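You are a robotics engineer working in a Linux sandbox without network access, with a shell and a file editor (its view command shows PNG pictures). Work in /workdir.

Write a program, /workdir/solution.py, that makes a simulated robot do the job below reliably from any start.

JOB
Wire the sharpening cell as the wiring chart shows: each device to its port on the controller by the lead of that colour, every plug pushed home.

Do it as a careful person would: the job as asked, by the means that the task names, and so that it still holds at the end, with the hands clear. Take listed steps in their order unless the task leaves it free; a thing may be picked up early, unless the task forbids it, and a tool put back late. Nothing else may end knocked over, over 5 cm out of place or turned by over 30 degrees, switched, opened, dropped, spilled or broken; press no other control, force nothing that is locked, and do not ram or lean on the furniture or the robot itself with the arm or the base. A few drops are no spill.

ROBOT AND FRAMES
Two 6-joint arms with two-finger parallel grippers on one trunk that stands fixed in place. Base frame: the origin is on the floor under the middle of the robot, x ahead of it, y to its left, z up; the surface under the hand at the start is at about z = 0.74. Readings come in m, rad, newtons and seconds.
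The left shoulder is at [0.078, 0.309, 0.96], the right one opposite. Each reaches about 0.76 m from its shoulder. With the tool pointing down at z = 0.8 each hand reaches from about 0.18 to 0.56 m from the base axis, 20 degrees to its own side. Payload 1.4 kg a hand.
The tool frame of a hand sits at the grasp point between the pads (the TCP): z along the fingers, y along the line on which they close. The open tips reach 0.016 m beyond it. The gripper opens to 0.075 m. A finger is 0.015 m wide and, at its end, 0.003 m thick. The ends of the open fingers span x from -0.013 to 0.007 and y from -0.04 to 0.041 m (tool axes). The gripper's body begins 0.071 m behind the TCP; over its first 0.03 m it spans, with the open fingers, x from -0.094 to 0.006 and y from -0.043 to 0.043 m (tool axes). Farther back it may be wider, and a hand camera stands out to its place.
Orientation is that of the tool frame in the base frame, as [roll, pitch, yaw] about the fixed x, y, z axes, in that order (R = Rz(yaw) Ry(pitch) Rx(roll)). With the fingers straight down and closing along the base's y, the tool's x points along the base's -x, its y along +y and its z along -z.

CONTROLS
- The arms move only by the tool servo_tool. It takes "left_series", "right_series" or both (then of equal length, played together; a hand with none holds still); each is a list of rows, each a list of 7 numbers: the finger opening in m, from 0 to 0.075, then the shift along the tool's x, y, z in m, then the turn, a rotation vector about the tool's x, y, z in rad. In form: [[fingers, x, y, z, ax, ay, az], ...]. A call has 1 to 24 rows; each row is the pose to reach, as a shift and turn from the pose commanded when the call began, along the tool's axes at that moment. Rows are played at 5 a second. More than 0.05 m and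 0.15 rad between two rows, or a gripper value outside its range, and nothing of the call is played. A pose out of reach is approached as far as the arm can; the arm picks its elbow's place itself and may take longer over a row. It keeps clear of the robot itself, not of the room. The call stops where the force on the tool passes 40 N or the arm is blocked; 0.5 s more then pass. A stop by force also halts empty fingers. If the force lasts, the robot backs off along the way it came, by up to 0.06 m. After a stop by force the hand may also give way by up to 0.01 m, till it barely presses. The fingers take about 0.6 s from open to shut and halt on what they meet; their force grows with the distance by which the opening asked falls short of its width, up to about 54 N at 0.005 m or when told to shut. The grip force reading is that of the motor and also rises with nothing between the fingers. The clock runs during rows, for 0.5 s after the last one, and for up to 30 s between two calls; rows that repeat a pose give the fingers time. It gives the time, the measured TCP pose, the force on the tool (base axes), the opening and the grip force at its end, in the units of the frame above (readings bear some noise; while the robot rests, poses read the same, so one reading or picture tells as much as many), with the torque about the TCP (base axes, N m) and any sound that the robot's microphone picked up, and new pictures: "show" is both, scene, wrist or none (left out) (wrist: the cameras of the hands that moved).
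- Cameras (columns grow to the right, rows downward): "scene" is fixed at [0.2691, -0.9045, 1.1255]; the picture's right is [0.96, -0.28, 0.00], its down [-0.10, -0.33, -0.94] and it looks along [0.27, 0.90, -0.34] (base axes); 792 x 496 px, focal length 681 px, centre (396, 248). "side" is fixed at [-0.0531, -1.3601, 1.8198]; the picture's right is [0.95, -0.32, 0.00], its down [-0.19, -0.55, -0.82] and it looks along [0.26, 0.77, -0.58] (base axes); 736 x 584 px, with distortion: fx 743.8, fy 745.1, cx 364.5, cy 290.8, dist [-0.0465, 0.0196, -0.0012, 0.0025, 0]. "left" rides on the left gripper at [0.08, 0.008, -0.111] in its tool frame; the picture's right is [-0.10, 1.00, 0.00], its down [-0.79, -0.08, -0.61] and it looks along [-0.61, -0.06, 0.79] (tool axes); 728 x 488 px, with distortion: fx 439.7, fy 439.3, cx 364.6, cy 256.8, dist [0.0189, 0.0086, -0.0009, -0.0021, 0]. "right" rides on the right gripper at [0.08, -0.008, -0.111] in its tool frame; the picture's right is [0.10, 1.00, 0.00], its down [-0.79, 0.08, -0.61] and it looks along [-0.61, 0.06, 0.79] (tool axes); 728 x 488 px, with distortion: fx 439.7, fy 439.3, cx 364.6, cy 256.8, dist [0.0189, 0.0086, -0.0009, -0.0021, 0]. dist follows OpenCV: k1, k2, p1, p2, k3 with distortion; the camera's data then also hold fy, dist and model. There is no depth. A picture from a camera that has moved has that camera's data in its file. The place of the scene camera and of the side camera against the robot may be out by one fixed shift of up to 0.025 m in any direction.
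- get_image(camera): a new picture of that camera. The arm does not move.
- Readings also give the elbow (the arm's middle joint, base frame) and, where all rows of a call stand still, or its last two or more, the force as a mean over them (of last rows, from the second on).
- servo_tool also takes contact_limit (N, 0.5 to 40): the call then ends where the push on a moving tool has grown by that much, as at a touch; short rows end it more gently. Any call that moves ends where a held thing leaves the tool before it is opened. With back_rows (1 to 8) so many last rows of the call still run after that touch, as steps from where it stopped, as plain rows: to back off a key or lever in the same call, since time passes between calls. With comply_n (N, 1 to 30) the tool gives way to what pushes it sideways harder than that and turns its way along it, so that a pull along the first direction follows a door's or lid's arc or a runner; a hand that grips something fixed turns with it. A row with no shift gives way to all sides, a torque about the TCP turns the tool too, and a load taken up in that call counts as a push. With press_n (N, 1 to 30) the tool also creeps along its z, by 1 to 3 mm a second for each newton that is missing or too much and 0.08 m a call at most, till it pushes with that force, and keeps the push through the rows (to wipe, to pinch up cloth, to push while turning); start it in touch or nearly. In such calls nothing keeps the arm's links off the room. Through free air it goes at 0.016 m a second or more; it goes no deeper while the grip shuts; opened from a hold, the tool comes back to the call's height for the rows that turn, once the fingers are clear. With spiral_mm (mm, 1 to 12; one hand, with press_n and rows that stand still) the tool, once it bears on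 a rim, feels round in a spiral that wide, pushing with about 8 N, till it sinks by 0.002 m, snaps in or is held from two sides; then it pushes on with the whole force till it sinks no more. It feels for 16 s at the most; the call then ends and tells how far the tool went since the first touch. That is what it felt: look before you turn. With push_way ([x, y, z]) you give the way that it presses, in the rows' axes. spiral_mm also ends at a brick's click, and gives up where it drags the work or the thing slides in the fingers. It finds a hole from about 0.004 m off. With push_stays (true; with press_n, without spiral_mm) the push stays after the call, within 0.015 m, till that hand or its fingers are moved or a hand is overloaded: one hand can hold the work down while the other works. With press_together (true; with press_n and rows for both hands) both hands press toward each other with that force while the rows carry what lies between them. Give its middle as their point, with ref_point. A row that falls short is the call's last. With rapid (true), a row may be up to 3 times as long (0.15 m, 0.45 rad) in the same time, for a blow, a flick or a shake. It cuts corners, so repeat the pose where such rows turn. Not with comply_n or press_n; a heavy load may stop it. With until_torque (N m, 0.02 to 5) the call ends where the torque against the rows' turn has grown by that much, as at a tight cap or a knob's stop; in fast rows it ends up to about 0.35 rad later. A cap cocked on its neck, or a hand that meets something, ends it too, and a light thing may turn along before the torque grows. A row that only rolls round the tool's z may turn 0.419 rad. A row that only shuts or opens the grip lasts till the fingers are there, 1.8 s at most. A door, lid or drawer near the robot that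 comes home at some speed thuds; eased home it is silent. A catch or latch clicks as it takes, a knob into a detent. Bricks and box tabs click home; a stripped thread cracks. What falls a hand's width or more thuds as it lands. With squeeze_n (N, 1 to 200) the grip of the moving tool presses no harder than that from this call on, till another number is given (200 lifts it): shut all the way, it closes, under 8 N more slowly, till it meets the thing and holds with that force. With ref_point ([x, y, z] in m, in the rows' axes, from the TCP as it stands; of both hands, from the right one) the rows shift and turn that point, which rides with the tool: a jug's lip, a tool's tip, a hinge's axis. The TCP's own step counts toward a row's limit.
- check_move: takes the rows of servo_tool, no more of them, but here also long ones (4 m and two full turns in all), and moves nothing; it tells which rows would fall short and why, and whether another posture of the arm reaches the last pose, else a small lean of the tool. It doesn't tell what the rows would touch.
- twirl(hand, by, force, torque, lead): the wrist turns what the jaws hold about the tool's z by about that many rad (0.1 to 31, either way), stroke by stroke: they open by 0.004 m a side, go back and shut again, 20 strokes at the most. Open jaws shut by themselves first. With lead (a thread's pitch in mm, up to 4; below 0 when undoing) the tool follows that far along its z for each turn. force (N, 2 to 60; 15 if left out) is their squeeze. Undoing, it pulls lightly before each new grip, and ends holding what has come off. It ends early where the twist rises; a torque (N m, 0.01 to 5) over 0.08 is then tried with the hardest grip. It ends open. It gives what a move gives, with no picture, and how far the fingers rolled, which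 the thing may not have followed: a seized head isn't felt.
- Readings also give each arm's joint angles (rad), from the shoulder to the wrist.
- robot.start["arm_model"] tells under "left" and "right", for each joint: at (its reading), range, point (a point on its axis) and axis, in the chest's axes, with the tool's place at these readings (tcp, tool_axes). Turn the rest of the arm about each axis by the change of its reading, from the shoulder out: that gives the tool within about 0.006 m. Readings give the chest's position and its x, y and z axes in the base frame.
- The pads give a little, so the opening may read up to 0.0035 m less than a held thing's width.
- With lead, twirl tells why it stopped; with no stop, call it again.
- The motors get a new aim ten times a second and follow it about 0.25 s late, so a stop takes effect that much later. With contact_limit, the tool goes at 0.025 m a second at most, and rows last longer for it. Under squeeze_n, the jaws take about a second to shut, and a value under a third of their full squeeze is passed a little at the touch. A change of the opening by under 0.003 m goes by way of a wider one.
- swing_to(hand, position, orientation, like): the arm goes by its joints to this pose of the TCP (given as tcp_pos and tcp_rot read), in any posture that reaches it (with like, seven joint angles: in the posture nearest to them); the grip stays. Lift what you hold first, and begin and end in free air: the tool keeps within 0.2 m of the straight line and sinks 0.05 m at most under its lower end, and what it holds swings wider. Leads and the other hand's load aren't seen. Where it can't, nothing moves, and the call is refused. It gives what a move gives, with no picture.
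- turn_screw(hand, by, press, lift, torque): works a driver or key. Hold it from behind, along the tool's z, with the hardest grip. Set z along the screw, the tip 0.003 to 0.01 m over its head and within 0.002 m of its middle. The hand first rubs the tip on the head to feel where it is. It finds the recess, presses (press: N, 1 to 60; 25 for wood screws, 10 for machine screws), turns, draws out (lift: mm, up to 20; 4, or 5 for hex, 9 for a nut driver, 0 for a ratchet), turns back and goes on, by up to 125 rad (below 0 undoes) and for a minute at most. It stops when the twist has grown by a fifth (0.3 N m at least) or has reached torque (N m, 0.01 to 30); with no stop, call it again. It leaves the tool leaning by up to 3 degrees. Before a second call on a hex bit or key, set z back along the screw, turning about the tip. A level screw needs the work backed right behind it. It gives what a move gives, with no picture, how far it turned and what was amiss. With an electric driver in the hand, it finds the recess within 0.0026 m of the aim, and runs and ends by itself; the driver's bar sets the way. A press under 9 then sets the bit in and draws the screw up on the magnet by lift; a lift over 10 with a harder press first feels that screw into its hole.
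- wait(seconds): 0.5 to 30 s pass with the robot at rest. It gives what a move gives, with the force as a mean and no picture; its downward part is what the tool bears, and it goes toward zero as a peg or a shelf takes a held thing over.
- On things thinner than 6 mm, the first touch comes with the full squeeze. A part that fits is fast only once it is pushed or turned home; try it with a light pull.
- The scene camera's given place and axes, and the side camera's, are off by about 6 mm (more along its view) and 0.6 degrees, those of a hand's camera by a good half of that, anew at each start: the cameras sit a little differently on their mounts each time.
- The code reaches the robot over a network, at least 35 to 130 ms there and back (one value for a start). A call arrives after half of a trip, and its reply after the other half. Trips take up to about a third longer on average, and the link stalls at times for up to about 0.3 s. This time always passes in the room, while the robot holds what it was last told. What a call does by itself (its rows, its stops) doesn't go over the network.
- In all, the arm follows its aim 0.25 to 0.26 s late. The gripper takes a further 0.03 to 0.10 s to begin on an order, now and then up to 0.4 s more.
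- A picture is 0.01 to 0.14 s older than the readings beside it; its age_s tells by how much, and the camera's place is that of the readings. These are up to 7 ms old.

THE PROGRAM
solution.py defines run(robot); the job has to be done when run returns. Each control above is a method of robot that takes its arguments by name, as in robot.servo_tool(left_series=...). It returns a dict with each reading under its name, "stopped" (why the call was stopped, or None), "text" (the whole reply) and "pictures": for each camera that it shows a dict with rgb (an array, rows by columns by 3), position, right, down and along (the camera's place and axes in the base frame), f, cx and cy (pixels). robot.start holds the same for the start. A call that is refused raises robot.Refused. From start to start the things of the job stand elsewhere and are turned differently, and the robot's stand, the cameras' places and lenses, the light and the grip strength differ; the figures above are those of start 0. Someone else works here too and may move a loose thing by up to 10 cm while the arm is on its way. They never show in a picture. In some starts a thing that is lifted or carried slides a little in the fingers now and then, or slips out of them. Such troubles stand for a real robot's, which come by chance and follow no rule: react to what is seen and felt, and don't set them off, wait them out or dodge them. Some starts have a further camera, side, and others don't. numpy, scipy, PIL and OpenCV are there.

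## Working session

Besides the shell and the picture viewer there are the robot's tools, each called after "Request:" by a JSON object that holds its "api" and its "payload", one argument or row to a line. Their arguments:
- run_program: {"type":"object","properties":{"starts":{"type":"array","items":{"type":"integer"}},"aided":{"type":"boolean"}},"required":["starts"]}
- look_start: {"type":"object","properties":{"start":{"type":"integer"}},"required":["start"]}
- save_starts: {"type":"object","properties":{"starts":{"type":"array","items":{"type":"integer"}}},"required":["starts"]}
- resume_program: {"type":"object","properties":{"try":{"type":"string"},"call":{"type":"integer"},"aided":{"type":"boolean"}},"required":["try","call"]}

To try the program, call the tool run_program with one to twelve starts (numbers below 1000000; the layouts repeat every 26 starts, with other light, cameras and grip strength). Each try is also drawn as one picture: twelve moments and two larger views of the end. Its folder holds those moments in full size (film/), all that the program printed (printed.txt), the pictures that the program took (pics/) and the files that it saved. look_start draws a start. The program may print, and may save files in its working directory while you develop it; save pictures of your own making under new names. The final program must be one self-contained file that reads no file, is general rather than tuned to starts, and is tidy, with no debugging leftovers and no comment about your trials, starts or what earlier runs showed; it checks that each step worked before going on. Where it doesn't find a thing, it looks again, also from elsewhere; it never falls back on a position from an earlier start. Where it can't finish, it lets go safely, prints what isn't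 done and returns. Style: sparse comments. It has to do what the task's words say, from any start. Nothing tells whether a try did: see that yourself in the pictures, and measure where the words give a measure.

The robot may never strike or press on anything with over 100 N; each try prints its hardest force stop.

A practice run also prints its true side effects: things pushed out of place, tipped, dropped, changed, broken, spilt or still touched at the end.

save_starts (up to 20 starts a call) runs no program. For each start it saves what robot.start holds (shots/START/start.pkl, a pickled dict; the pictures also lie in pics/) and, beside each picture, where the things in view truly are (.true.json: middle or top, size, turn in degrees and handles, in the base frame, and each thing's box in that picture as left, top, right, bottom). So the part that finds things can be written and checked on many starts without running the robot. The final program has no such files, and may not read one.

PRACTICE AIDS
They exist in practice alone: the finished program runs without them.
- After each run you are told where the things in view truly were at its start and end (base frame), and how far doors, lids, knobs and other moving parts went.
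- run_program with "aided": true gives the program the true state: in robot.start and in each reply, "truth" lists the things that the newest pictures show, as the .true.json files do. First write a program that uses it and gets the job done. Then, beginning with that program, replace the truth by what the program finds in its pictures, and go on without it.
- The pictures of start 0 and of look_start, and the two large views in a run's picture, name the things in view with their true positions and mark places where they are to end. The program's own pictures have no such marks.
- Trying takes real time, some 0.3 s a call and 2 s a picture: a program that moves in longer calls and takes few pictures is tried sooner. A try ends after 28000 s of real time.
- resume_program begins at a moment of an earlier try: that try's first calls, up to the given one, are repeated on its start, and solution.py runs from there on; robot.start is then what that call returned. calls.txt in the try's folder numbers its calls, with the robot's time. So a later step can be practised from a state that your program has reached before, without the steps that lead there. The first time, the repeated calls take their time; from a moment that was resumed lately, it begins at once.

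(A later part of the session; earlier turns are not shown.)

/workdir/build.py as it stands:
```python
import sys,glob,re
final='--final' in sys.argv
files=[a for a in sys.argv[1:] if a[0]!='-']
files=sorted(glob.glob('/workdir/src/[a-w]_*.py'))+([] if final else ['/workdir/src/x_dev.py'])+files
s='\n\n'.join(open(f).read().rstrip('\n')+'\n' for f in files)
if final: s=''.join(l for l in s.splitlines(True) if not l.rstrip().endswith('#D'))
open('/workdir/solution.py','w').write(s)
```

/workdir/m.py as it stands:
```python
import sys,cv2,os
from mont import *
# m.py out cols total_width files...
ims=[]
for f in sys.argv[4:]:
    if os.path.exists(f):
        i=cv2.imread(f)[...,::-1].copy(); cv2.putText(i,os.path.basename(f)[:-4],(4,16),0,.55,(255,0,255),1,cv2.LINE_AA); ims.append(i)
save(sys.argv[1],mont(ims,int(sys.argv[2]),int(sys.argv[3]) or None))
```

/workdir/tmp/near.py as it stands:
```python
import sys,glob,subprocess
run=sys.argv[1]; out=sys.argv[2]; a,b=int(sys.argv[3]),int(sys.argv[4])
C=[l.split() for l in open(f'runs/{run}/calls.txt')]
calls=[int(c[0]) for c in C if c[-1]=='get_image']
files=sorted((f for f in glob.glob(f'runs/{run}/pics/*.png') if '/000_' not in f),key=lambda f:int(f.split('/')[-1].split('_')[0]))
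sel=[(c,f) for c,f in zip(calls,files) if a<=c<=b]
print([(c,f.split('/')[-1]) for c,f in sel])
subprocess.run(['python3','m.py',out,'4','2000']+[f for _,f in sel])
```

Request:
{"api": "run_program", "payload": {
  "starts": [1061,1062,1063,1064,1065,1066,1067,1068,1069,1071,1072,1074]
}}

```text
start 1061: the program ran to its end; ended at 1463 s after 1017 calls; force stops 0; side effects: none; picture: runs/047_start1061/film.png
truly, at the start (base frame, m): blue lead middle [0.694, 0.392, 0.742]; blue plug middle [0.57, 0.404, 0.745], turned -61.0 degrees; blue plug middle [0.638, 0.281, 0.745], turned -61.0 degrees; yellow lead middle [0.716, 0.105, 0.743]; yellow plug middle [0.629, 0.144, 0.746], turned -85.0 degrees; yellow plug middle [0.641, 0.005, 0.746], turned -85.0 degrees; green lead middle [0.638, -0.012, 0.757]; green plug middle [0.588, 0.099, 0.746], turned -93.0 degrees; green plug middle [0.579, -0.041, 0.746], turned -93.0 degrees; red lead middle [0.691, -0.134, 0.743]; red plug middle [0.574, -0.079, 0.746], turned -75.0 degrees; red plug middle [0.61, -0.214, 0.746], turned -75.0 degrees
truly, at the end (base frame, m): blue lead middle [0.448, 0.227, 0.826]; blue plug middle [0.405, 0.34, 0.784], turned 180.0 degrees; blue plug middle [0.405, 0.125, 0.784], turned -179.0 degrees; yellow lead middle [0.444, 0.108, 0.823]; yellow plug middle [0.405, 0.22, 0.782], turned 169.0 degrees; yellow plug middle [0.405, -0.001, 0.782], turned -111.0 degrees; green lead middle [0.415, -0.084, 0.815]; green plug middle [0.405, 0.041, 0.782], turned -50.0 degrees; green plug middle [0.405, -0.18, 0.782], turned -29.0 degrees; red lead middle [0.433, -0.209, 0.817]; red plug middle [0.405, -0.085, 0.784], turned -10.0 degrees; red plug middle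 [0.405, -0.301, 0.784], turned -89.0 degrees; door lever middle [0.139, 0.672, 1.021], turned to -0.0 degrees (shut 0.0, open 40.0)
truly, parts that move: door lever turns from 0 (shut) to 40 (open) degrees: -0 at the start, -0 to -0 on the way, -0 at the end
All four leads are plugged in.

start 1062: the program ran to its end; ended at 1655 s after 1152 calls; force stops 0; side effects: none; picture: runs/047_start1062/film.png
truly, at the start (base frame, m): blue lead middle [0.677, 0.4, 0.742]; blue plug middle [0.557, 0.435, 0.745], turned -72.0 degrees; blue plug middle [0.601, 0.302, 0.745], turned -72.0 degrees; yellow lead middle [0.637, 0.211, 0.743]; yellow plug middle [0.532, 0.28, 0.746], turned -89.0 degrees; yellow plug middle [0.533, 0.141, 0.746], turned -89.0 degrees; green lead middle [0.633, -0.049, 0.743]; green plug middle [0.534, 0.029, 0.746], turned -94.0 degrees; green plug middle [0.523, -0.111, 0.746], turned -94.0 degrees; red lead middle [0.656, -0.274, 0.743]; red plug middle [0.56, -0.196, 0.746], turned -95.0 degrees; red plug middle [0.548, -0.336, 0.746], turned -95.0 degrees; door lever middle [0.139, 0.672, 1.021], turned to -0.0 degrees (shut 0.0, open 40.0)
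truly, at the end (base frame, m): blue lead middle [0.447, 0.232, 0.856]; blue plug middle [0.405, 0.34, 0.784], turned 0.0 degrees; blue plug middle [0.405, 0.125, 0.784], turned -179.0 degrees; yellow lead middle [0.439, 0.108, 0.795]; yellow plug middle [0.405, 0.22, 0.782], turned -100.0 degrees; yellow plug middle [0.405, -0.001, 0.782], turned -140.0 degrees; green lead middle [0.388, -0.073, 0.818]; green plug middle [0.405, 0.041, 0.782], turned -52.0 degrees; green plug middle [0.405, -0.18, 0.782], turned 61.0 degrees; red lead middle [0.433, -0.197, 0.818]; red plug middle [0.405, -0.3, 0.784], turned 0.0 degrees; red plug middle [0.405, -0.085, 0.784], turned -9.0 degrees; door lever middle [0.139, 0.672, 1.021], turned to -0.0 degrees (shut 0.0, open 40.0)
truly, parts that move: door lever turns from 0 (shut) to 40 (open) degrees: -0 at the start, -0 to -0 on the way, -0 at the end
All four leads are plugged in.

start 1063: the program ran to its end; ended at 1319 s after 850 calls; force stops 0; side effects: none; picture: runs/047_start1063/film.png
truly, at the start (base frame, m): blue lead middle [0.688, 0.207, 0.742]; blue plug middle [0.587, 0.279, 0.745], turned -91.0 degrees; blue plug middle [0.584, 0.139, 0.745], turned -91.0 degrees; yellow lead middle [0.564, -0.114, 0.743]; yellow plug middle [0.462, -0.04, 0.746], turned -92.0 degrees; yellow plug middle [0.457, -0.18, 0.746], turned -92.0 degrees; green lead middle [0.691, -0.059, 0.745]; green plug middle [0.561, -0.023, 0.746], turned -63.0 degrees; green plug middle [0.625, -0.148, 0.746], turned -63.0 degrees; red lead middle [0.642, -0.372, 0.743]; red plug middle [0.531, -0.316, 0.746], turned -82.0 degrees; red plug middle [0.549, -0.455, 0.746], turned -82.0 degrees
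truly, at the end (base frame, m): blue lead middle [0.388, 0.132, 0.829]; blue plug middle [0.354, 0.24, 0.784], turned 1.0 degrees; blue plug middle [0.355, 0.025, 0.785], turned -1.0 degrees; yellow lead middle [0.383, 0.012, 0.871]; yellow plug middle [0.355, 0.12, 0.782], turned 163.0 degrees; yellow plug middle [0.355, -0.101, 0.783], turned -95.0 degrees; green lead middle [0.357, -0.163, 0.819]; green plug middle [0.355, -0.059, 0.782], turned -11.0 degrees; green plug middle [0.355, -0.28, 0.782], turned -30.0 degrees; red lead middle [0.392, -0.282, 0.86]; red plug middle [0.355, -0.185, 0.784], turned -19.0 degrees; red plug middle [0.355, -0.4, 0.784], turned 31.0 degrees
truly, parts that move: door lever turns from 0 (shut) to 40 (open) degrees: -0 at the start, -0 to -0 on the way, -0 at the end
All four leads are plugged in.

start 1064: the program ran to its end; ended at 2387 s after 1518 calls; force stops 0; side effects: none; picture: runs/047_start1064/film.png
truly, at the start (base frame, m): blue lead middle [0.709, 0.313, 0.742]; blue plug middle [0.617, 0.396, 0.745], turned -98.0 degrees; blue plug middle [0.598, 0.257, 0.745], turned -98.0 degrees; yellow lead middle [0.69, 0.06, 0.744]; yellow plug middle [0.572, 0.068, 0.746], turned -65.0 degrees; yellow plug middle [0.631, -0.059, 0.746], turned -65.0 degrees; green lead middle [0.689, -0.077, 0.743]; green plug middle [0.585, -0.001, 0.746], turned -89.0 degrees; green plug middle [0.587, -0.141, 0.746], turned -89.0 degrees; red lead middle [0.667, -0.204, 0.743]; red plug middle [0.535, -0.181, 0.746], turned -58.0 degrees; red plug middle [0.608, -0.301, 0.746], turned -58.0 degrees
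truly, at the end (base frame, m): blue lead middle [0.449, 0.232, 0.806]; blue plug middle [0.405, 0.339, 0.784], turned 0.0 degrees; blue plug middle [0.405, 0.125, 0.784], turned -179.0 degrees; yellow lead middle [0.363, 0.12, 0.809]; yellow plug middle [0.405, 0.22, 0.782], turned 78.0 degrees; yellow plug middle [0.405, -0.001, 0.782], turned -81.0 degrees; green lead middle [0.445, -0.086, 0.814]; green plug middle [0.405, 0.04, 0.782], turned 20.0 degrees; green plug middle [0.405, -0.18, 0.782], turned -178.0 degrees; red lead middle [0.419, -0.175, 0.818]; red plug middle [0.405, -0.3, 0.784], turned -179.0 degrees; red plug middle [0.405, -0.085, 0.784], turned 20.0 degrees; door lever middle [0.139, 0.672, 1.021], turned to -0.0 degrees (shut 0.0, open 40.0)
truly, parts that move: door lever turns from 0 (shut) to 40 (open) degrees: -0 at the start, -0 to -0 on the way, -0 at the end
All four leads are plugged in.

start 1065: the program ran to its end; ended at 1442 s after 964 calls; force stops 0; side effects: none; picture: runs/047_start1065/film.png
truly, at the start (base frame, m): blue lead middle [0.692, 0.326, 0.742]; blue plug middle [0.569, 0.342, 0.745], turned -63.0 degrees; blue plug middle [0.633, 0.217, 0.745], turned -63.0 degrees; yellow lead middle [0.689, 0.094, 0.743]; yellow plug middle [0.618, 0.166, 0.746], turned -111.0 degrees; yellow plug middle [0.569, 0.035, 0.746], turned -111.0 degrees; green lead middle [0.651, -0.038, 0.744]; green plug middle [0.616, 0.092, 0.746], turned -124.0 degrees; green plug middle [0.537, -0.024, 0.746], turned -124.0 degrees; red lead middle [0.736, -0.186, 0.744]; red plug middle [0.635, -0.094, 0.746], turned -69.0 degrees; red plug middle [0.686, -0.224, 0.746], turned -69.0 degrees; door lever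 middle [0.139, 0.672, 1.021], turned to -0.0 degrees (shut 0.0, open 40.0)
truly, at the end (base frame, m): blue lead middle [0.458, 0.236, 0.842]; blue plug middle [0.406, 0.34, 0.784], turned 0.0 degrees; blue plug middle [0.406, 0.125, 0.784], turned -178.0 degrees; yellow lead middle [0.444, 0.103, 0.834]; yellow plug middle [0.405, 0.22, 0.782], turned -100.0 degrees; yellow plug middle [0.405, -0.001, 0.782], turned -170.0 degrees; green lead middle [0.435, -0.068, 0.821]; green plug middle [0.405, -0.18, 0.782], turned 1.0 degrees; green plug middle [0.405, 0.041, 0.782], turned -122.0 degrees; red lead middle [0.44, -0.207, 0.856]; red plug middle [0.405, -0.085, 0.784], turned -19.0 degrees; red plug middle [0.405, -0.3, 0.784], turned 90.0 degrees; door lever middle [0.139, 0.672, 1.021], turned to -0.0 degrees (shut 0.0, open 40.0)
truly, parts that move: door lever turns from 0 (shut) to 40 (open) degrees: -0 at the start, -0 to -0 on the way, -0 at the end
All four leads are plugged in.

start 1066: the program ran to its end; ended at 1302 s after 906 calls; force stops 0; side effects: none; picture: runs/047_start1066/film.png
truly, at the start (base frame, m): blue lead middle [0.611, 0.245, 0.742]; blue plug middle [0.493, 0.282, 0.745], turned -73.0 degrees; blue plug middle [0.534, 0.148, 0.745], turned -73.0 degrees; yellow lead middle [0.556, 0.051, 0.743]; yellow plug middle [0.448, 0.116, 0.746], turned -87.0 degrees; yellow plug middle [0.455, -0.023, 0.746], turned -87.0 degrees; green lead middle [0.557, -0.129, 0.743]; green plug middle [0.448, -0.066, 0.746], turned -86.0 degrees; green plug middle [0.457, -0.206, 0.746], turned -86.0 degrees; red lead middle [0.613, -0.397, 0.743]; red plug middle [0.544, -0.294, 0.746], turned -112.0 degrees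; red plug middle [0.492, -0.424, 0.746], turned -112.0 degrees
truly, at the end (base frame, m): blue lead middle [0.342, 0.119, 0.816]; blue plug middle [0.306, 0.24, 0.784], turned 2.0 degrees; blue plug middle [0.304, 0.025, 0.784], turned -179.0 degrees; yellow lead middle [0.33, -0.009, 0.809]; yellow plug middle [0.305, 0.12, 0.782], turned 30.0 degrees; yellow plug middle [0.305, -0.101, 0.782], turned 131.0 degrees; green lead middle [0.344, -0.161, 0.802]; green plug middle [0.305, -0.059, 0.782], turned -51.0 degrees; green plug middle [0.305, -0.28, 0.782], turned 60.0 degrees; red lead middle [0.342, -0.294, 0.819]; red plug middle [0.305, -0.185, 0.784], turned -50.0 degrees; red plug middle [0.305, -0.4, 0.784], turned 129.0 degrees; door lever middle [0.039, 0.572, 1.021], turned to -0.0 degrees (shut 0.0, open 40.0)
truly, parts that move: door lever turns from 0 (shut) to 40 (open) degrees: -0 at the start, -0 to -0 on the way, -0 at the end; socket switch turns from -7 (shut) to 7 (open) degrees: -7 at the start, -7 to -7 on the way, -7 at the end
All four leads are plugged in.

start 1067: the program ran to its end; ended at 1187 s after 851 calls; force stops 0; side effects: none; picture: runs/047_start1067/film.png
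truly, at the start (base frame, m): blue lead middle [0.682, 0.117, 0.743]; blue plug middle [0.593, 0.228, 0.745], turned -115.0 degrees; blue plug middle [0.588, 0.09, 0.746], turned -126.0 degrees; yellow lead middle [0.647, -0.003, 0.744]; yellow plug middle [0.525, 0.009, 0.746], turned -66.0 degrees; yellow plug middle [0.58, -0.111, 0.746], turned -60.0 degrees; green lead middle [0.71, -0.16, 0.744]; green plug middle [0.66, -0.027, 0.746], turned -124.0 degrees; green plug middle [0.599, -0.166, 0.746], turned -117.0 degrees; red lead middle [0.664, -0.338, 0.743]; red plug middle [0.557, -0.276, 0.746], turned -86.0 degrees; red plug middle [0.567, -0.416, 0.746], turned -86.0 degrees
truly, at the end (base frame, m): blue lead middle [0.427, 0.209, 0.818]; blue plug middle [0.405, 0.289, 0.784], turned 180.0 degrees; blue plug middle [0.405, 0.075, 0.784], turned 1.0 degrees; yellow lead middle [0.45, 0.064, 0.812]; yellow plug middle [0.405, 0.17, 0.782], turned -180.0 degrees; yellow plug middle [0.405, -0.051, 0.782], turned -100.0 degrees; green lead middle [0.391, -0.108, 0.827]; green plug middle [0.405, -0.23, 0.782], turned 88.0 degrees; green plug middle [0.405, -0.009, 0.782], turned -154.0 degrees; red lead middle [0.433, -0.237, 0.8]; red plug middle [0.405, -0.135, 0.784], turned -20.0 degrees; red plug middle [0.405, -0.351, 0.784], turned 91.0 degrees; door lever middle [0.139, 0.622, 1.021], turned to -0.0 degrees (shut 0.0, open 40.0)
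truly, parts that move: door lever turns from 0 (shut) to 40 (open) degrees: -0 at the start, -0 to -0 on the way, -0 at the end; socket switch turns from -7 (shut) to 7 (open) degrees: -7 at the start, -7 to -7 on the way, -7 at the end; second socket switch turns from -7 (shut) to 7 (open) degrees: 7 at the start, 7 to 7 on the way, 7 at the end
All four leads are plugged in.

start 1068: the program ran to its end; ended at 1171 s after 820 calls; force stops 0; side effects: none; picture: runs/047_start1068/film.png
truly, at the start (base frame, m): blue lead middle [0.663, 0.201, 0.742]; blue plug middle [0.601, 0.308, 0.745], turned -116.0 degrees; blue plug middle [0.541, 0.182, 0.745], turned -116.0 degrees; yellow lead middle [0.703, 0.089, 0.745]; yellow plug middle [0.606, 0.106, 0.746], turned -78.0 degrees; yellow plug middle [0.634, -0.031, 0.746], turned -78.0 degrees; green lead middle [0.706, -0.071, 0.743]; green plug middle [0.604, 0.018, 0.746], turned -80.0 degrees; green plug middle [0.629, -0.12, 0.746], turned -80.0 degrees; red lead middle [0.711, -0.227, 0.743]; red plug middle [0.581, -0.181, 0.746], turned -60.0 degrees; red plug middle [0.651, -0.302, 0.746], turned -60.0 degrees
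truly, at the end (base frame, m): blue lead middle [0.438, 0.226, 0.848]; blue plug middle [0.405, 0.34, 0.784], turned -180.0 degrees; blue plug middle [0.405, 0.125, 0.784], turned -179.0 degrees; yellow lead middle [0.407, 0.13, 0.822]; yellow plug middle [0.405, 0.22, 0.782], turned 169.0 degrees; yellow plug middle [0.405, -0.001, 0.782], turned -171.0 degrees; green lead middle [0.422, -0.092, 0.851]; green plug middle [0.405, 0.041, 0.782], turned -10.0 degrees; green plug middle [0.405, -0.18, 0.782], turned -30.0 degrees; red lead middle [0.457, -0.202, 0.816]; red plug middle [0.405, -0.085, 0.784], turned -10.0 degrees; red plug middle [0.405, -0.3, 0.784], turned 91.0 degrees
truly, parts that move: door lever turns from 0 (shut) to 40 (open) degrees: -0 at the start, -0 to -0 on the way, -0 at the end
All four leads are plugged in.

start 1069: the program ran to its end; ended at 1108 s after 795 calls; force stops 0; side effects: none; picture: runs/047_start1069/film.png
truly, at the start (base frame, m): blue lead middle [0.718, 0.242, 0.742]; blue plug middle [0.657, 0.339, 0.745], turned -119.0 degrees; blue plug middle [0.589, 0.217, 0.745], turned -119.0 degrees; yellow lead middle [0.702, 0.039, 0.744]; yellow plug middle [0.629, 0.082, 0.746], turned -101.0 degrees; yellow plug middle [0.602, -0.056, 0.746], turned -101.0 degrees; green lead middle [0.709, -0.053, 0.744]; green plug middle [0.589, 0.003, 0.746], turned -77.0 degrees; green plug middle [0.62, -0.133, 0.746], turned -79.0 degrees; red lead middle [0.66, -0.205, 0.743]; red plug middle [0.545, -0.156, 0.746], turned -81.0 degrees; red plug middle [0.573, -0.293, 0.746], turned -79.0 degrees
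truly, at the end (base frame, m): blue lead middle [0.426, 0.215, 0.798]; blue plug middle [0.405, 0.34, 0.784], turned 1.0 degrees; blue plug middle [0.406, 0.125, 0.784], turned 180.0 degrees; yellow lead middle [0.436, 0.093, 0.801]; yellow plug middle [0.405, 0.22, 0.782], turned 71.0 degrees; yellow plug middle [0.405, -0.001, 0.782], turned -140.0 degrees; green lead middle [0.453, -0.062, 0.816]; green plug middle [0.405, 0.041, 0.782], turned -10.0 degrees; green plug middle [0.405, -0.18, 0.782], turned 59.0 degrees; red lead middle [0.433, -0.193, 0.841]; red plug middle [0.405, -0.3, 0.784], turned -89.0 degrees; red plug middle [0.405, -0.085, 0.784], turned 1.0 degrees; door lever middle [0.139, 0.672, 1.021], turned to -0.0 degrees (shut 0.0, open 40.0)
truly, parts that move: door lever turns from 0 (shut) to 40 (open) degrees: -0 at the start, -0 to -0 on the way, -0 at the end
All four leads are plugged in.

start 1071: the program ran to its end; ended at 1760 s after 1255 calls; force stops 0; side effects: none; picture: runs/047_start1071/film.png
truly, at the start (base frame, m): blue lead middle [0.569, 0.379, 0.742]; blue plug middle [0.445, 0.387, 0.745], turned -59.0 degrees; blue plug middle [0.517, 0.267, 0.745], turned -59.0 degrees; yellow lead middle [0.634, 0.065, 0.743]; yellow plug middle [0.548, 0.157, 0.746], turned -103.0 degrees; yellow plug middle [0.516, 0.02, 0.746], turned -103.0 degrees; green lead middle [0.605, -0.12, 0.743]; green plug middle [0.512, -0.035, 0.746], turned -98.0 degrees; green plug middle [0.491, -0.174, 0.746], turned -99.0 degrees; red lead middle [0.686, -0.261, 0.743]; red plug middle [0.61, -0.143, 0.746], turned -94.0 degrees; red plug middle [0.601, -0.283, 0.746], turned -94.0 degrees; door lever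 middle [0.089, 0.622, 1.021], turned to -0.0 degrees (shut 0.0, open 40.0)
truly, at the end (base frame, m): blue lead middle [0.369, 0.165, 0.812]; blue plug middle [0.355, 0.29, 0.784], turned 2.0 degrees; blue plug middle [0.355, 0.075, 0.785], turned -178.0 degrees; yellow lead middle [0.396, 0.069, 0.816]; yellow plug middle [0.355, 0.17, 0.782], turned -150.0 degrees; yellow plug middle [0.355, -0.051, 0.782], turned -158.0 degrees; green lead middle [0.396, -0.124, 0.843]; green plug middle [0.355, -0.009, 0.782], turned -1.0 degrees; green plug middle [0.355, -0.23, 0.782], turned 121.0 degrees; red lead middle [0.403, -0.239, 0.814]; red plug middle [0.354, -0.135, 0.784], turned 20.0 degrees; red plug middle [0.355, -0.35, 0.784], turned -88.0 degrees; door lever middle [0.089, 0.622, 1.021], turned to -0.0 degrees (shut 0.0, open 40.0)
truly, parts that move: door lever turns from 0 (shut) to 40 (open) degrees: -0 at the start, -0 to -0 on the way, -0 at the end
All four leads are plugged in.

start 1072: the program ran to its end; ended at 1454 s after 1023 calls; force stops 0; side effects: none; picture: runs/047_start1072/film.png
truly, at the start (base frame, m): blue lead middle [0.688, 0.315, 0.742]; blue plug middle [0.566, 0.335, 0.745], turned -65.0 degrees; blue plug middle [0.625, 0.208, 0.745], turned -65.0 degrees; yellow lead middle [0.689, 0.074, 0.743]; yellow plug middle [0.564, 0.123, 0.746], turned -65.0 degrees; yellow plug middle [0.624, -0.004, 0.746], turned -65.0 degrees; green lead middle [0.702, -0.138, 0.743]; green plug middle [0.603, -0.082, 0.746], turned -89.0 degrees; green plug middle [0.606, -0.221, 0.746], turned -89.0 degrees; red lead middle [0.726, -0.224, 0.744]; red plug middle [0.628, -0.148, 0.746], turned -93.0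 degrees; red plug middle [0.62, -0.288, 0.746], turned -93.0 degrees
truly, at the end (base frame, m): blue lead middle [0.419, 0.172, 0.809]; blue plug middle [0.405, 0.289, 0.784], turned -179.0 degrees; blue plug middle [0.405, 0.075, 0.784], turned 0.0 degrees; yellow lead middle [0.428, 0.07, 0.801]; yellow plug middle [0.405, 0.17, 0.782], turned 172.0 degrees; yellow plug middle [0.405, -0.051, 0.782], turned -131.0 degrees; green lead middle [0.426, -0.111, 0.857]; green plug middle [0.405, -0.009, 0.782], turned -10.0 degrees; green plug middle [0.405, -0.23, 0.782], turned 92.0 degrees; red lead middle [0.44, -0.247, 0.84]; red plug middle [0.405, -0.135, 0.784], turned -20.0 degrees; red plug middle [0.405, -0.35, 0.784], turned -90.0 degrees; door lever middle [0.139, 0.622, 1.021], turned to -0.0 degrees (shut 0.0, open 40.0)
truly, parts that move: door lever turns from 0 (shut) to 40 (open) degrees: -0 at the start, -0 to -0 on the way, -0 at the end
All four leads are plugged in.

start 1074: the program ran to its end; ended at 1225 s after 844 calls; force stops 0; side effects: none; picture: runs/047_start1074/film.png
truly, at the start (base frame, m): blue lead middle [0.641, 0.09, 0.744]; blue plug middle [0.592, 0.21, 0.745], turned -127.0 degrees; blue plug middle [0.523, 0.09, 0.745], turned -127.0 degrees; yellow lead middle [0.673, 0.082, 0.743]; yellow plug middle [0.56, 0.149, 0.746], turned -92.0 degrees; yellow plug middle [0.575, 0.006, 0.747], turned -86.0 degrees; green lead middle [0.639, -0.057, 0.743]; green plug middle [0.513, -0.045, 0.746], turned -61.0 degrees; green plug middle [0.58, -0.168, 0.746], turned -63.0 degrees; red lead middle [0.658, -0.376, 0.743]; red plug middle [0.562, -0.297, 0.746], turned -95.0 degrees; red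 plug middle [0.55, -0.437, 0.746], turned -95.0 degrees; door lever middle [0.139, 0.622, 1.021], turned to -0.0 degrees (shut 0.0, open 40.0)
truly, at the end (base frame, m): blue lead middle [0.409, 0.17, 0.791]; blue plug middle [0.404, 0.291, 0.784], turned 0.0 degrees; blue plug middle [0.405, 0.076, 0.784], turned -179.0 degrees; yellow lead middle [0.444, 0.048, 0.851]; yellow plug middle [0.405, 0.17, 0.782], turned -167.0 degrees; yellow plug middle [0.405, -0.051, 0.782], turned -129.0 degrees; green lead middle [0.449, -0.107, 0.849]; green plug middle [0.405, -0.009, 0.782], turned -10.0 degrees; green plug middle [0.405, -0.23, 0.782], turned -160.0 degrees; red lead middle [0.456, -0.235, 0.842]; red plug middle [0.405, -0.135, 0.784], turned -10.0 degrees; red plug middle [0.405, -0.35, 0.784], turned 11.0 degrees; door lever middle [0.139, 0.622, 1.021], turned to -0.0 degrees (shut 0.0, open 40.0)
truly, parts that move: door lever turns from 0 (shut) to 40 (open) degrees: -0 at the start, -0 to -0 on the way, -0 at the end; socket switch turns from -7 (shut) to 7 (open) degrees: -7 at the start, -7 to -7 on the way, -7 at the end
All four leads are plugged in.
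```

```bash
cd /workdir; cp -r src old/src_047; python3 build.py --final; cp solution.py old/final_047.py
for d in runs/047_*; do echo "== $(basename $d) $(grep -c RETAKE $d/log.txt) retakes; $(grep -E "SETBACK|ATTEMPT|NOT SEATED|wary|stopped in|'pop'|CRASH|thud" $d/log.txt | sed -E 's/ +/ /g; s/! servo_tool //; s/the (red|blue|green|yellow) //' | cut -c1-70 | tr '\n' ';')"; done; grep -h stands runs/047_start1063/log.txt runs/047_start1071/log.txt | grep -E " (CAM|3) "
```

```text
== 047_start1061 0 retakes;  163 was wary left; 572 SETBACK blue plug lies badly for the hands ; 626 SETBACK blue plug is not between the fingers ; 656 SETBACK blue plug is not between the fingers ;
== 047_start1062 3 retakes;  194 ATTEMPT failed something holds plug back ; 298 ATTEMPT failed plug did not go into lamp ; 318 ATTEMPT failed something holds plug back ; 320 SETBACK green plug does not go into lamp ; 335 was wary right;
== 047_start1063 2 retakes;  373 ATTEMPT failed something holds plug back ; 413 was wary right; 558 was wary right;
== 047_start1064 1 retakes;  130 SETBACK yellow plug lies badly for the hands ; 243 stopped in row 16 (right hand): the arm was blocked; the commande; 245 ATTEMPT failed the right arm was stopped on its way ; 359 was wary right; 532 SETBACK blue plug is not between the fingers ; 813 SETBACK red the right arm cannot reach a pose ; 825 SETBACK red plug lies badly for the hands ; 862 ATTEMPT failed the fingers did not catch the cable ; 879 ATTEMPT failed the fingers did not catch the cable ; 879 SETBACK red cable is out of reach ; 947 SETBACK red the fingers do not get down to plug ; 976 ATTEMPT failed the fingers did not catch the cable ; 992 ATTEMPT failed the fingers did not catch the cable ; 992 SETBACK red cable is out of reach ;1015 SETBACK red plug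 is no longer where it was ;1041 ATTEMPT failed the fingers did not catch the cable ;1083 was wary right;1086 SETBACK red plug is no longer where it was ;1106 NOT SEATED 2 ;1106 NOT SEATED 3 ;1106 NOT SEATED MOTOR ;1135 None {'heard': 'pop'};1213 None {'heard': 'pop'};1287 None {'heard': 'pop'};1374 SETBACK red the hands cannot pass plug ;
== 047_start1065 7 retakes;  528 SETBACK green plug lies badly for the hands ; 824 SETBACK yellow the hands cannot pass plug ;
== 047_start1066 3 retakes;  483 SETBACK blue the hands cannot pass plug ;
== 047_start1067 0 retakes; 
== 047_start1068 0 retakes; 
== 047_start1069 0 retakes; 
== 047_start1071 2 retakes;  759 ATTEMPT failed something holds plug back ; 812 stopped in row 3 (left hand): the arm was blocked; the commanded ; 849 stopped in row 3 (left hand): the arm was blocked; the commanded ; 870 stopped in row 3 (left hand): the arm was blocked; the commanded ; 874 ATTEMPT failed plug did not go into lamp ; 912 stopped in row 3 (left hand): the arm was blocked; the commanded ; 933 stopped in row 3 (left hand): the arm was blocked; the commanded ; 953 stopped in row 3 (left hand): the arm was blocked; the commanded ; 974 stopped in row 3 (left hand): the arm was blocked; the commanded ; 978 ATTEMPT failed plug did not go into lamp ; 980 SETBACK green plug does not go into lamp ; 999 was wary left;1100 NOT SEATED 2 ;1100 NOT SEATED MOTOR ;1123 None {'heard': 'pop'};1201 None {'heard': 'pop'};
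== 047_start1072 5 retakes;  352 SETBACK blue the hands cannot pass plug ;
== 047_start1074 2 retakes; 
 838 stands CAM height 1.82 miss -0.45 slant 51.48 tilt 1.54 0.88 0.01449 
 838 stands 3 height 1.92 miss -0.01473 slant 49.46 tilt 1.07 0.82 0 
 840 stands CAM height 0.12 miss 0.21 slant 51.80 tilt 7.05 0.89 0.04225 
 840 stands 3 height 0.32 miss 0.41 slant 57.82 tilt 2.33 0.78 0 
1093 stands CAM height 1.80 miss -0.58 slant 51.48 tilt 1.56 0.76 0.11 
1093 stands 3 height 0.35 miss 0.15 slant 49.56 tilt 1.93 0.76 0 
1095 stands CAM height -0.18 miss 0.35 slant 52.60 tilt 7.42 0.75 0.11 
1097 stands CAM height 1.22 miss 0.15 slant 61.73 tilt 3.60 0.78 0.13 
1167 stands CAM height 1.79 miss -0.67 slant 51.59 tilt 1.17 0.78 0.07692 
1167 stands 3 height 0.56 miss -0.15 slant 49.32 tilt 1.74 0.78 0 
1169 stands CAM height 0.95 miss 0.14 slant 50.19 tilt 5.78 0.77 0.17 
1171 stands CAM height 0.26 miss 0.35 slant 47.57 tilt 8.32 0.75 0.09333 
1173 stands CAM height -0.16 miss -2.67 slant 50.41 tilt 8.78 0.58 0.24 
1241 stands CAM height 2.26 miss -0.51 slant 51.55 tilt 1.30 0.75 0.09231 
1241 stands 3 height 0.52 miss 0.06003 slant 49.59 tilt 1.82 0.77 0 
1243 stands CAM height 0.42 miss 1.08 slant 49.97 tilt 5.84 0.72 0.15 
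1245 stands CAM height 0.72 miss 0.40 slant 47.43 tilt 7.16 0.80 0.11 
1247 stands CAM height 0.25 miss -2.01 slant 50.50 tilt 6.33 0.51 0.33 
```

```bash
cd /workdir && ls runs/047_start1063/d*check* runs/047_start1071/d*check*; python3 m.py tmp/o3.png 3 2000 $(ls runs/047_start1063/d*check* | tail -4 | head -3) $(ls runs/047_start1071/d*check* | tail -4 | head -3)
```

```text
runs/047_start1063/d0834_check.jpg
runs/047_start1063/d0836_check.jpg
runs/047_start1063/d0838_check.jpg
runs/047_start1063/d0840_check.jpg
runs/047_start1063/d0842_check.jpg
runs/047_start1063/d0847_check.jpg
runs/047_start1071/d1091_check.jpg
runs/047_start1071/d1093_check.jpg
runs/047_start1071/d1095_check.jpg
runs/047_start1071/d1097_check.jpg
runs/047_start1071/d1100_check.jpg
runs/047_start1071/d1105_check.jpg
runs/047_start1071/d1107_check.jpg
runs/047_start1071/d1165_check.jpg
runs/047_start1071/d1167_check.jpg
runs/047_start1071/d1169_check.jpg
runs/047_start1071/d1171_check.jpg
runs/047_start1071/d1173_check.jpg
runs/047_start1071/d1177_check.jpg
runs/047_start1071/d1179_check.jpg
runs/047_start1071/d1239_check.jpg
runs/047_start1071/d1241_check.jpg
runs/047_start1071/d1243_check.jpg
runs/047_start1071/d1245_check.jpg
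runs/047_start1071/d1247_check.jpg
runs/047_start1071/d1250_check.jpg
runs/047_start1071/d1252_check.jpg
```

View /workdir/tmp/o3.png

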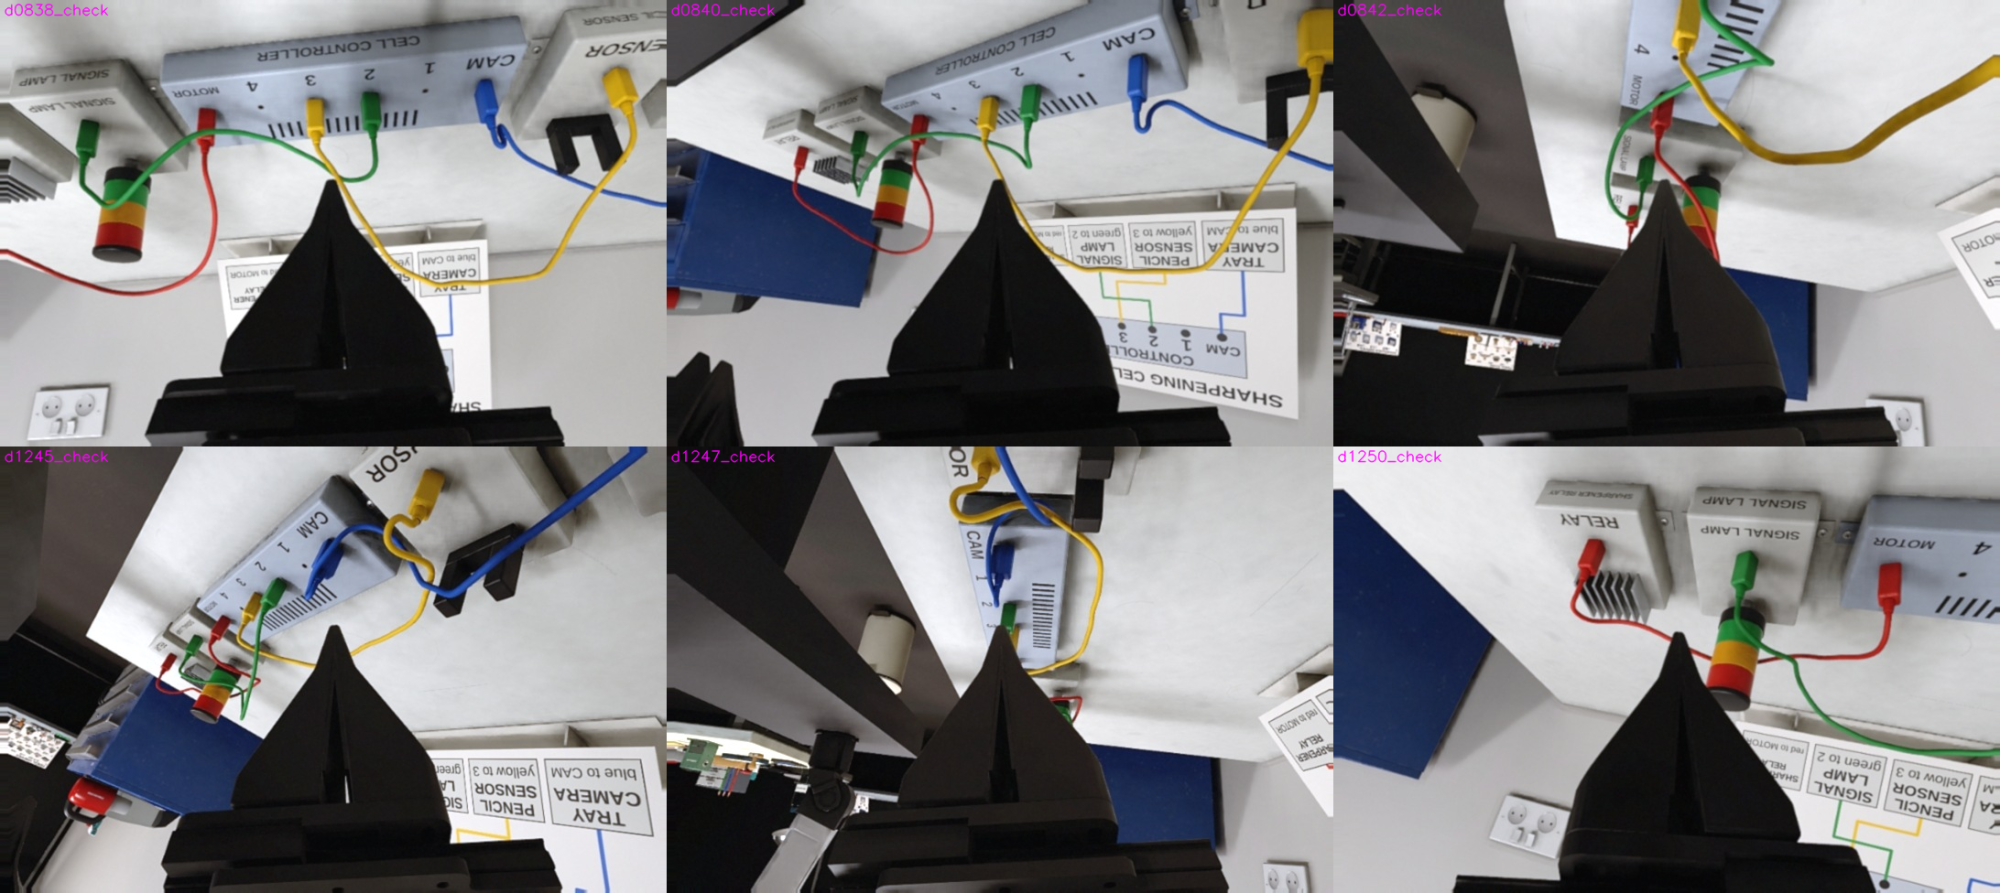

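```bash
cd /workdir && cat > tmp/snap.py <<'E'
import glob,collections
C=collections.Counter(); B=collections.Counter(); P=collections.Counter()
for f in sorted(glob.glob('runs/03[79]_*/log.txt')+glob.glob('runs/04[01]_*/log.txt')):
    L=[l.split() for l in open(f)]
    ups=[(int(w[0]),w[2],round(float(w[3]),2),int(w[4]),w[6]) for w in L if len(w)>5 and w[1]=='UP']
    for w in L:
        if "'snap'}" in w:
            c=int(w[0]); u=[x for x in ups if x[0]==c]
            if len(u)==1:
                C[u[0][3]]+=1
                b=[x for x in ups if c-6<x[0]<c and x[1:3]==u[0][1:3]]
                if b: B[b[-1][3]]+=1
print('height after the snapping call',sorted(C.items())); print('last height before it (no snap yet)',sorted(B.items()))
E
python3 tmp/snap.py; sed -n '/^ 7[34][0-9] insert/,/^1090/p' runs/047_start1071/log.txt | grep -E "insert|push|landed|plan |DONE|cable by|RAKE|ATTEMPT|hole" | cut -c1-150
```

```text
height after the snapping call [(-1, 5), (0, 281), (1, 27), (2, 1)]
last height before it (no snap yet) [(1, 6), (2, 13), (3, 24), (4, 214), (5, 17)]
 748 insert green lamp left 3.31 q2 1.19
 752 hole False 0 (0.000 0.000)
 759 ATTEMPT failed something holds the green plug back 
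 761 insert green lamp left 4.17 q2 1.03
 769 hole True 1 (-3.7 1.1)
 791 hole False 0 (0.000 0.000)
 808 landed (1.1 -0.6 0.0) away (0.823 -0.567 -0.000)
 816 push 4:0.9 8:-0.7 11:-2.0 relaxed 2.83 False 
 824 landed (-1.2 0.1 0.0) away (0.823 -0.567 -0.000)
 830 push 4:0.3 8:-1.2 11:-2.5 14:-4.8 relaxed 0.74 False 
 845 landed (1.8 0.8 0.0) away (0.823 -0.567 -0.000)
 853 push 4:0.1 8:-1.7 11:-2.8 relaxed 1.38 False 
 865 landed (-0.6 1.7 0.0) away (0.823 -0.567 -0.000)
 874 push 4:-1.6 8:-3.3 11:-4.4 14:-6.3 relaxed -1.06 False 
 874 ATTEMPT failed the green plug did not go into lamp 
 876 insert green lamp left 5.17 q2 1.21
 887 hole True 1 (-4.3 -0.3)
 896 hole False 0 (0.000 0.000)
 909 landed (1.2 -2.6 0.0) away (0.456 -0.890 -0.000)
 916 push 4:-0.8 8:-2.6 relaxed 1.77 False 
 929 landed (-1.0 2.3 0.0) away (0.456 -0.890 -0.000)
 937 push 4:-1.2 8:-2.8 11:-4.2 relaxed 1.19 False 
 949 landed (1.4 -2.9 0.0) away (0.456 -0.890 -0.000)
 957 push 4:-1.2 8:-2.7 11:-4.0 relaxed 1.50 False 
 970 landed (-0.464 0.801 0.000) away (0.456 -0.890 -0.000)
 978 push 4:-1.1 8:-2.8 11:-4.1 relaxed 1.21 False 
 978 ATTEMPT failed the green plug did not go into lamp 
1005 plan green lamp 15.13 (0.481 0.008 0.747) (-0.372 -0.928 0.000) left front
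1043 insert green lamp right 3.25 q2 2.59
1048 hole True 9 (0.4 2.6)
1061 hole True 8 (1.5 -2.2)
1074 landed (1.1 0.5 0.0) away (0.814 0.580 -0.000)
1080 push 4:-7.5 8:-9.0 11:-13.3 relaxed -12.61 True 
1080 DONE green lamp 
1112 plan red MOTOR 0.15 (0.357 -0.135 0.787) (-0.073 0.014 -0.997) right rear
1124 insert red MOTOR right 0.70 q2 2.30
1127 hole True 13 (1.1 1.1)
1135 hole True 12 (0.5 -2.1)
1150 landed (0.062 0.650 0.000) away (0.906 0.424 -0.000)
1156 push 4:-3.4 8:-4.7 11:-8.8 relaxed -8.36 True 
1156 DONE red MOTOR 
1185 plan green 2 0.20 (0.357 -0.007 0.788) (-0.028 -0.002 -1.000) left rear
1202 insert green 2 left 0.05695 q2 1.72
1207 hole True 14 (2.9 0.8)
1214 hole True 14 (1.5 -2.4)
1223 landed (-0.305 -0.610 0.000) away (0.999 -0.052 -0.000)
1230 push 4:-3.9 8:-8.3 11:-10.5 14:-14.7 relaxed -12.69 True 
1230 DONE green 2 
```

```bash
cd /workdir && python3 tmp/near.py 047_start1071 tmp/o4.png 735 985 && python3 -c "
import cv2; i=cv2.imread('tmp/o4.png'); cv2.imwrite('tmp/o4.png',cv2.resize(i,None,fx=.8,fy=.8,interpolation=cv2.INTER_AREA))"
```

```text
[(736, '794_left.png'), (739, '797_left.png'), (748, '806_left.png'), (752, '811_left.png'), (761, '820_left.png'), (769, '828_left.png'), (791, '850_left.png'), (876, '937_left.png'), (887, '948_left.png'), (896, '958_left.png'), (980, '1043_left.png')]
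```

View /workdir/tmp/o4.png

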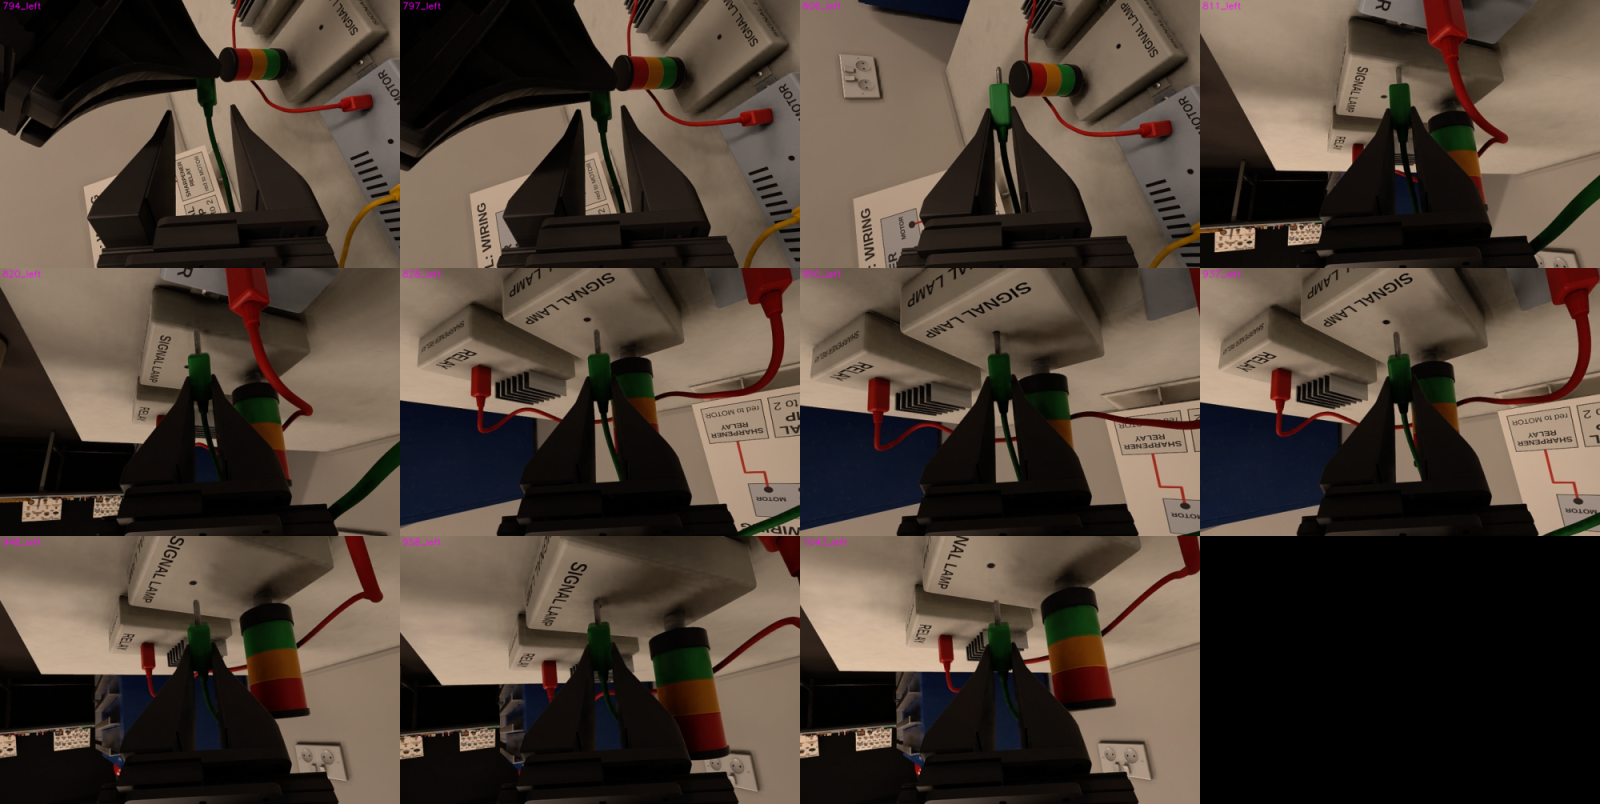

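```bash
cd /workdir && cat > tmp/ins.py <<'E'
import glob,collections,re,numpy as np
R=[]
for f in sorted(glob.glob('runs/039_*/log.txt')+glob.glob('runs/04[0-9]_*/log.txt')):
    cur=None; phi=None; first=True
    for l in open(f):
        w=l.split()
        if len(w)<2: continue
        if w[1:3]==['in','hand'] and '->' in l: phi=float(re.findall(r'phi (-?[\d.]+)',l)[1])
        if w[1]=='plan': first=True
        if w[1]=='insert':
            cur=dict(f=f[5:-8],call=int(w[0]),socket=w[3],hand=w[4],cost=float(w[5]),q2=float(w[7]),phi=phi,push=0,ok=False,blocked=0,nohole=0,first=first); first=False; R.append(cur)
        elif cur:
            if w[1]=='push': cur['push']+=1
            if 'stopped in' in l: cur['blocked']+=1
            if w[1:3]==['hole','False']: cur['nohole']+=1
            if w[1]=='DONE': cur['ok']=True; cur=None
            elif w[1] in('ATTEMPT','SETBACK'): cur=None
R=[r for r in R if r['first'] and np.isfinite(r['cost'])]
def show(key):
    G=collections.defaultdict(list)
    for r in R: G[key(r)].append(r)
    for k in sorted(G):
        g=G[k]; print(k,'n',len(g),'ok %.2f'%np.mean([r['ok'] for r in g]),'1push %.2f'%np.mean([r['ok'] and r['push']<=1 for r in g]),'blocked',sum(r['blocked']>0 for r in g),'nohole',sum(r['nohole']>0 for r in g),'cost %.1f'%np.mean([r['cost'] for r in g]),'phi %.0f'%np.mean([r['phi'] for r in g]),'q2 %.2f'%np.mean([r['q2'] for r in g]))
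    print()
show(lambda r:(r['socket'],r['hand'])); show(lambda r:('phi',int((r['phi']+2.5)//5*5))); show(lambda r:('q2',min(round(r['q2']//.2*.2,1),2.0)))
E
python3 tmp/ins.py
```

```text
('2', 'left') n 62 ok 0.92 1push 0.90 blocked 0 nohole 6 cost 0.6 phi 25 q2 1.60
('2', 'right') n 33 ok 0.97 1push 0.91 blocked 1 nohole 2 cost 1.1 phi 24 q2 1.40
('3', 'left') n 50 ok 1.00 1push 0.92 blocked 0 nohole 5 cost 1.2 phi 27 q2 1.25
('3', 'right') n 34 ok 1.00 1push 0.94 blocked 0 nohole 2 cost 0.7 phi 23 q2 1.71
('CAM', 'left') n 17 ok 1.00 1push 0.65 blocked 0 nohole 2 cost 1.6 phi 29 q2 1.98
('CAM', 'right') n 74 ok 0.95 1push 0.65 blocked 2 nohole 5 cost 1.8 phi 29 q2 1.34
('MOTOR', 'left') n 79 ok 0.99 1push 0.95 blocked 1 nohole 9 cost 1.8 phi 32 q2 1.31
('MOTOR', 'right') n 16 ok 1.00 1push 1.00 blocked 0 nohole 1 cost 1.4 phi 23 q2 2.08
('camera', 'left') n 91 ok 0.95 1push 0.46 blocked 0 nohole 7 cost 2.9 phi 31 q2 2.33
('camera', 'right') n 2 ok 1.00 1push 0.00 blocked 0 nohole 0 cost 6.3 phi 35 q2 1.02
('lamp', 'left') n 18 ok 0.89 1push 0.44 blocked 5 nohole 1 cost 2.6 phi 40 q2 1.18
('lamp', 'right') n 73 ok 0.89 1push 0.86 blocked 0 nohole 3 cost 1.1 phi 34 q2 2.41
('relay', 'right') n 87 ok 0.98 1push 0.97 blocked 1 nohole 2 cost 0.4 phi 25 q2 2.28
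('sensor', 'left') n 60 ok 0.93 1push 0.92 blocked 0 nohole 2 cost 0.3 phi 23 q2 2.20
('sensor', 'right') n 27 ok 0.89 1push 0.78 blocked 2 nohole 0 cost 1.6 phi 33 q2 1.17

('phi', 5) n 1 ok 1.00 1push 0.00 blocked 0 nohole 0 cost 1.5 phi 4 q2 2.05
('phi', 10) n 14 ok 0.86 1push 0.86 blocked 1 nohole 0 cost 1.1 phi 10 q2 1.87
('phi', 15) n 41 ok 0.93 1push 0.85 blocked 0 nohole 5 cost 1.0 phi 15 q2 1.92
('phi', 20) n 135 ok 0.97 1push 0.92 blocked 1 nohole 6 cost 0.6 phi 20 q2 1.75
('phi', 25) n 121 ok 0.98 1push 0.85 blocked 1 nohole 5 cost 1.2 phi 25 q2 1.65
('phi', 30) n 177 ok 0.94 1push 0.83 blocked 0 nohole 10 cost 1.4 phi 30 q2 1.85
('phi', 35) n 146 ok 0.97 1push 0.75 blocked 3 nohole 13 cost 1.7 phi 35 q2 1.96
('phi', 40) n 84 ok 0.93 1push 0.68 blocked 6 nohole 5 cost 2.5 phi 40 q2 1.70
('phi', 45) n 4 ok 0.25 1push 0.00 blocked 0 nohole 3 cost 4.2 phi 44 q2 2.17

('q2', 0.8) n 3 ok 1.00 1push 0.67 blocked 1 nohole 0 cost 3.2 phi 34 q2 0.98
('q2', 1.0) n 102 ok 0.94 1push 0.78 blocked 5 nohole 12 cost 2.0 phi 31 q2 1.14
('q2', 1.2) n 146 ok 0.97 1push 0.84 blocked 4 nohole 12 cost 1.3 phi 29 q2 1.29
('q2', 1.4) n 48 ok 0.94 1push 0.85 blocked 1 nohole 1 cost 1.3 phi 27 q2 1.50
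('q2', 1.6) n 53 ok 0.96 1push 0.89 blocked 0 nohole 5 cost 0.8 phi 24 q2 1.71
('q2', 1.8) n 58 ok 0.90 1push 0.74 blocked 1 nohole 8 cost 1.4 phi 26 q2 1.92
('q2', 2.0) n 313 ok 0.96 1push 0.80 blocked 0 nohole 9 cost 1.3 phi 29 q2 2.33
```

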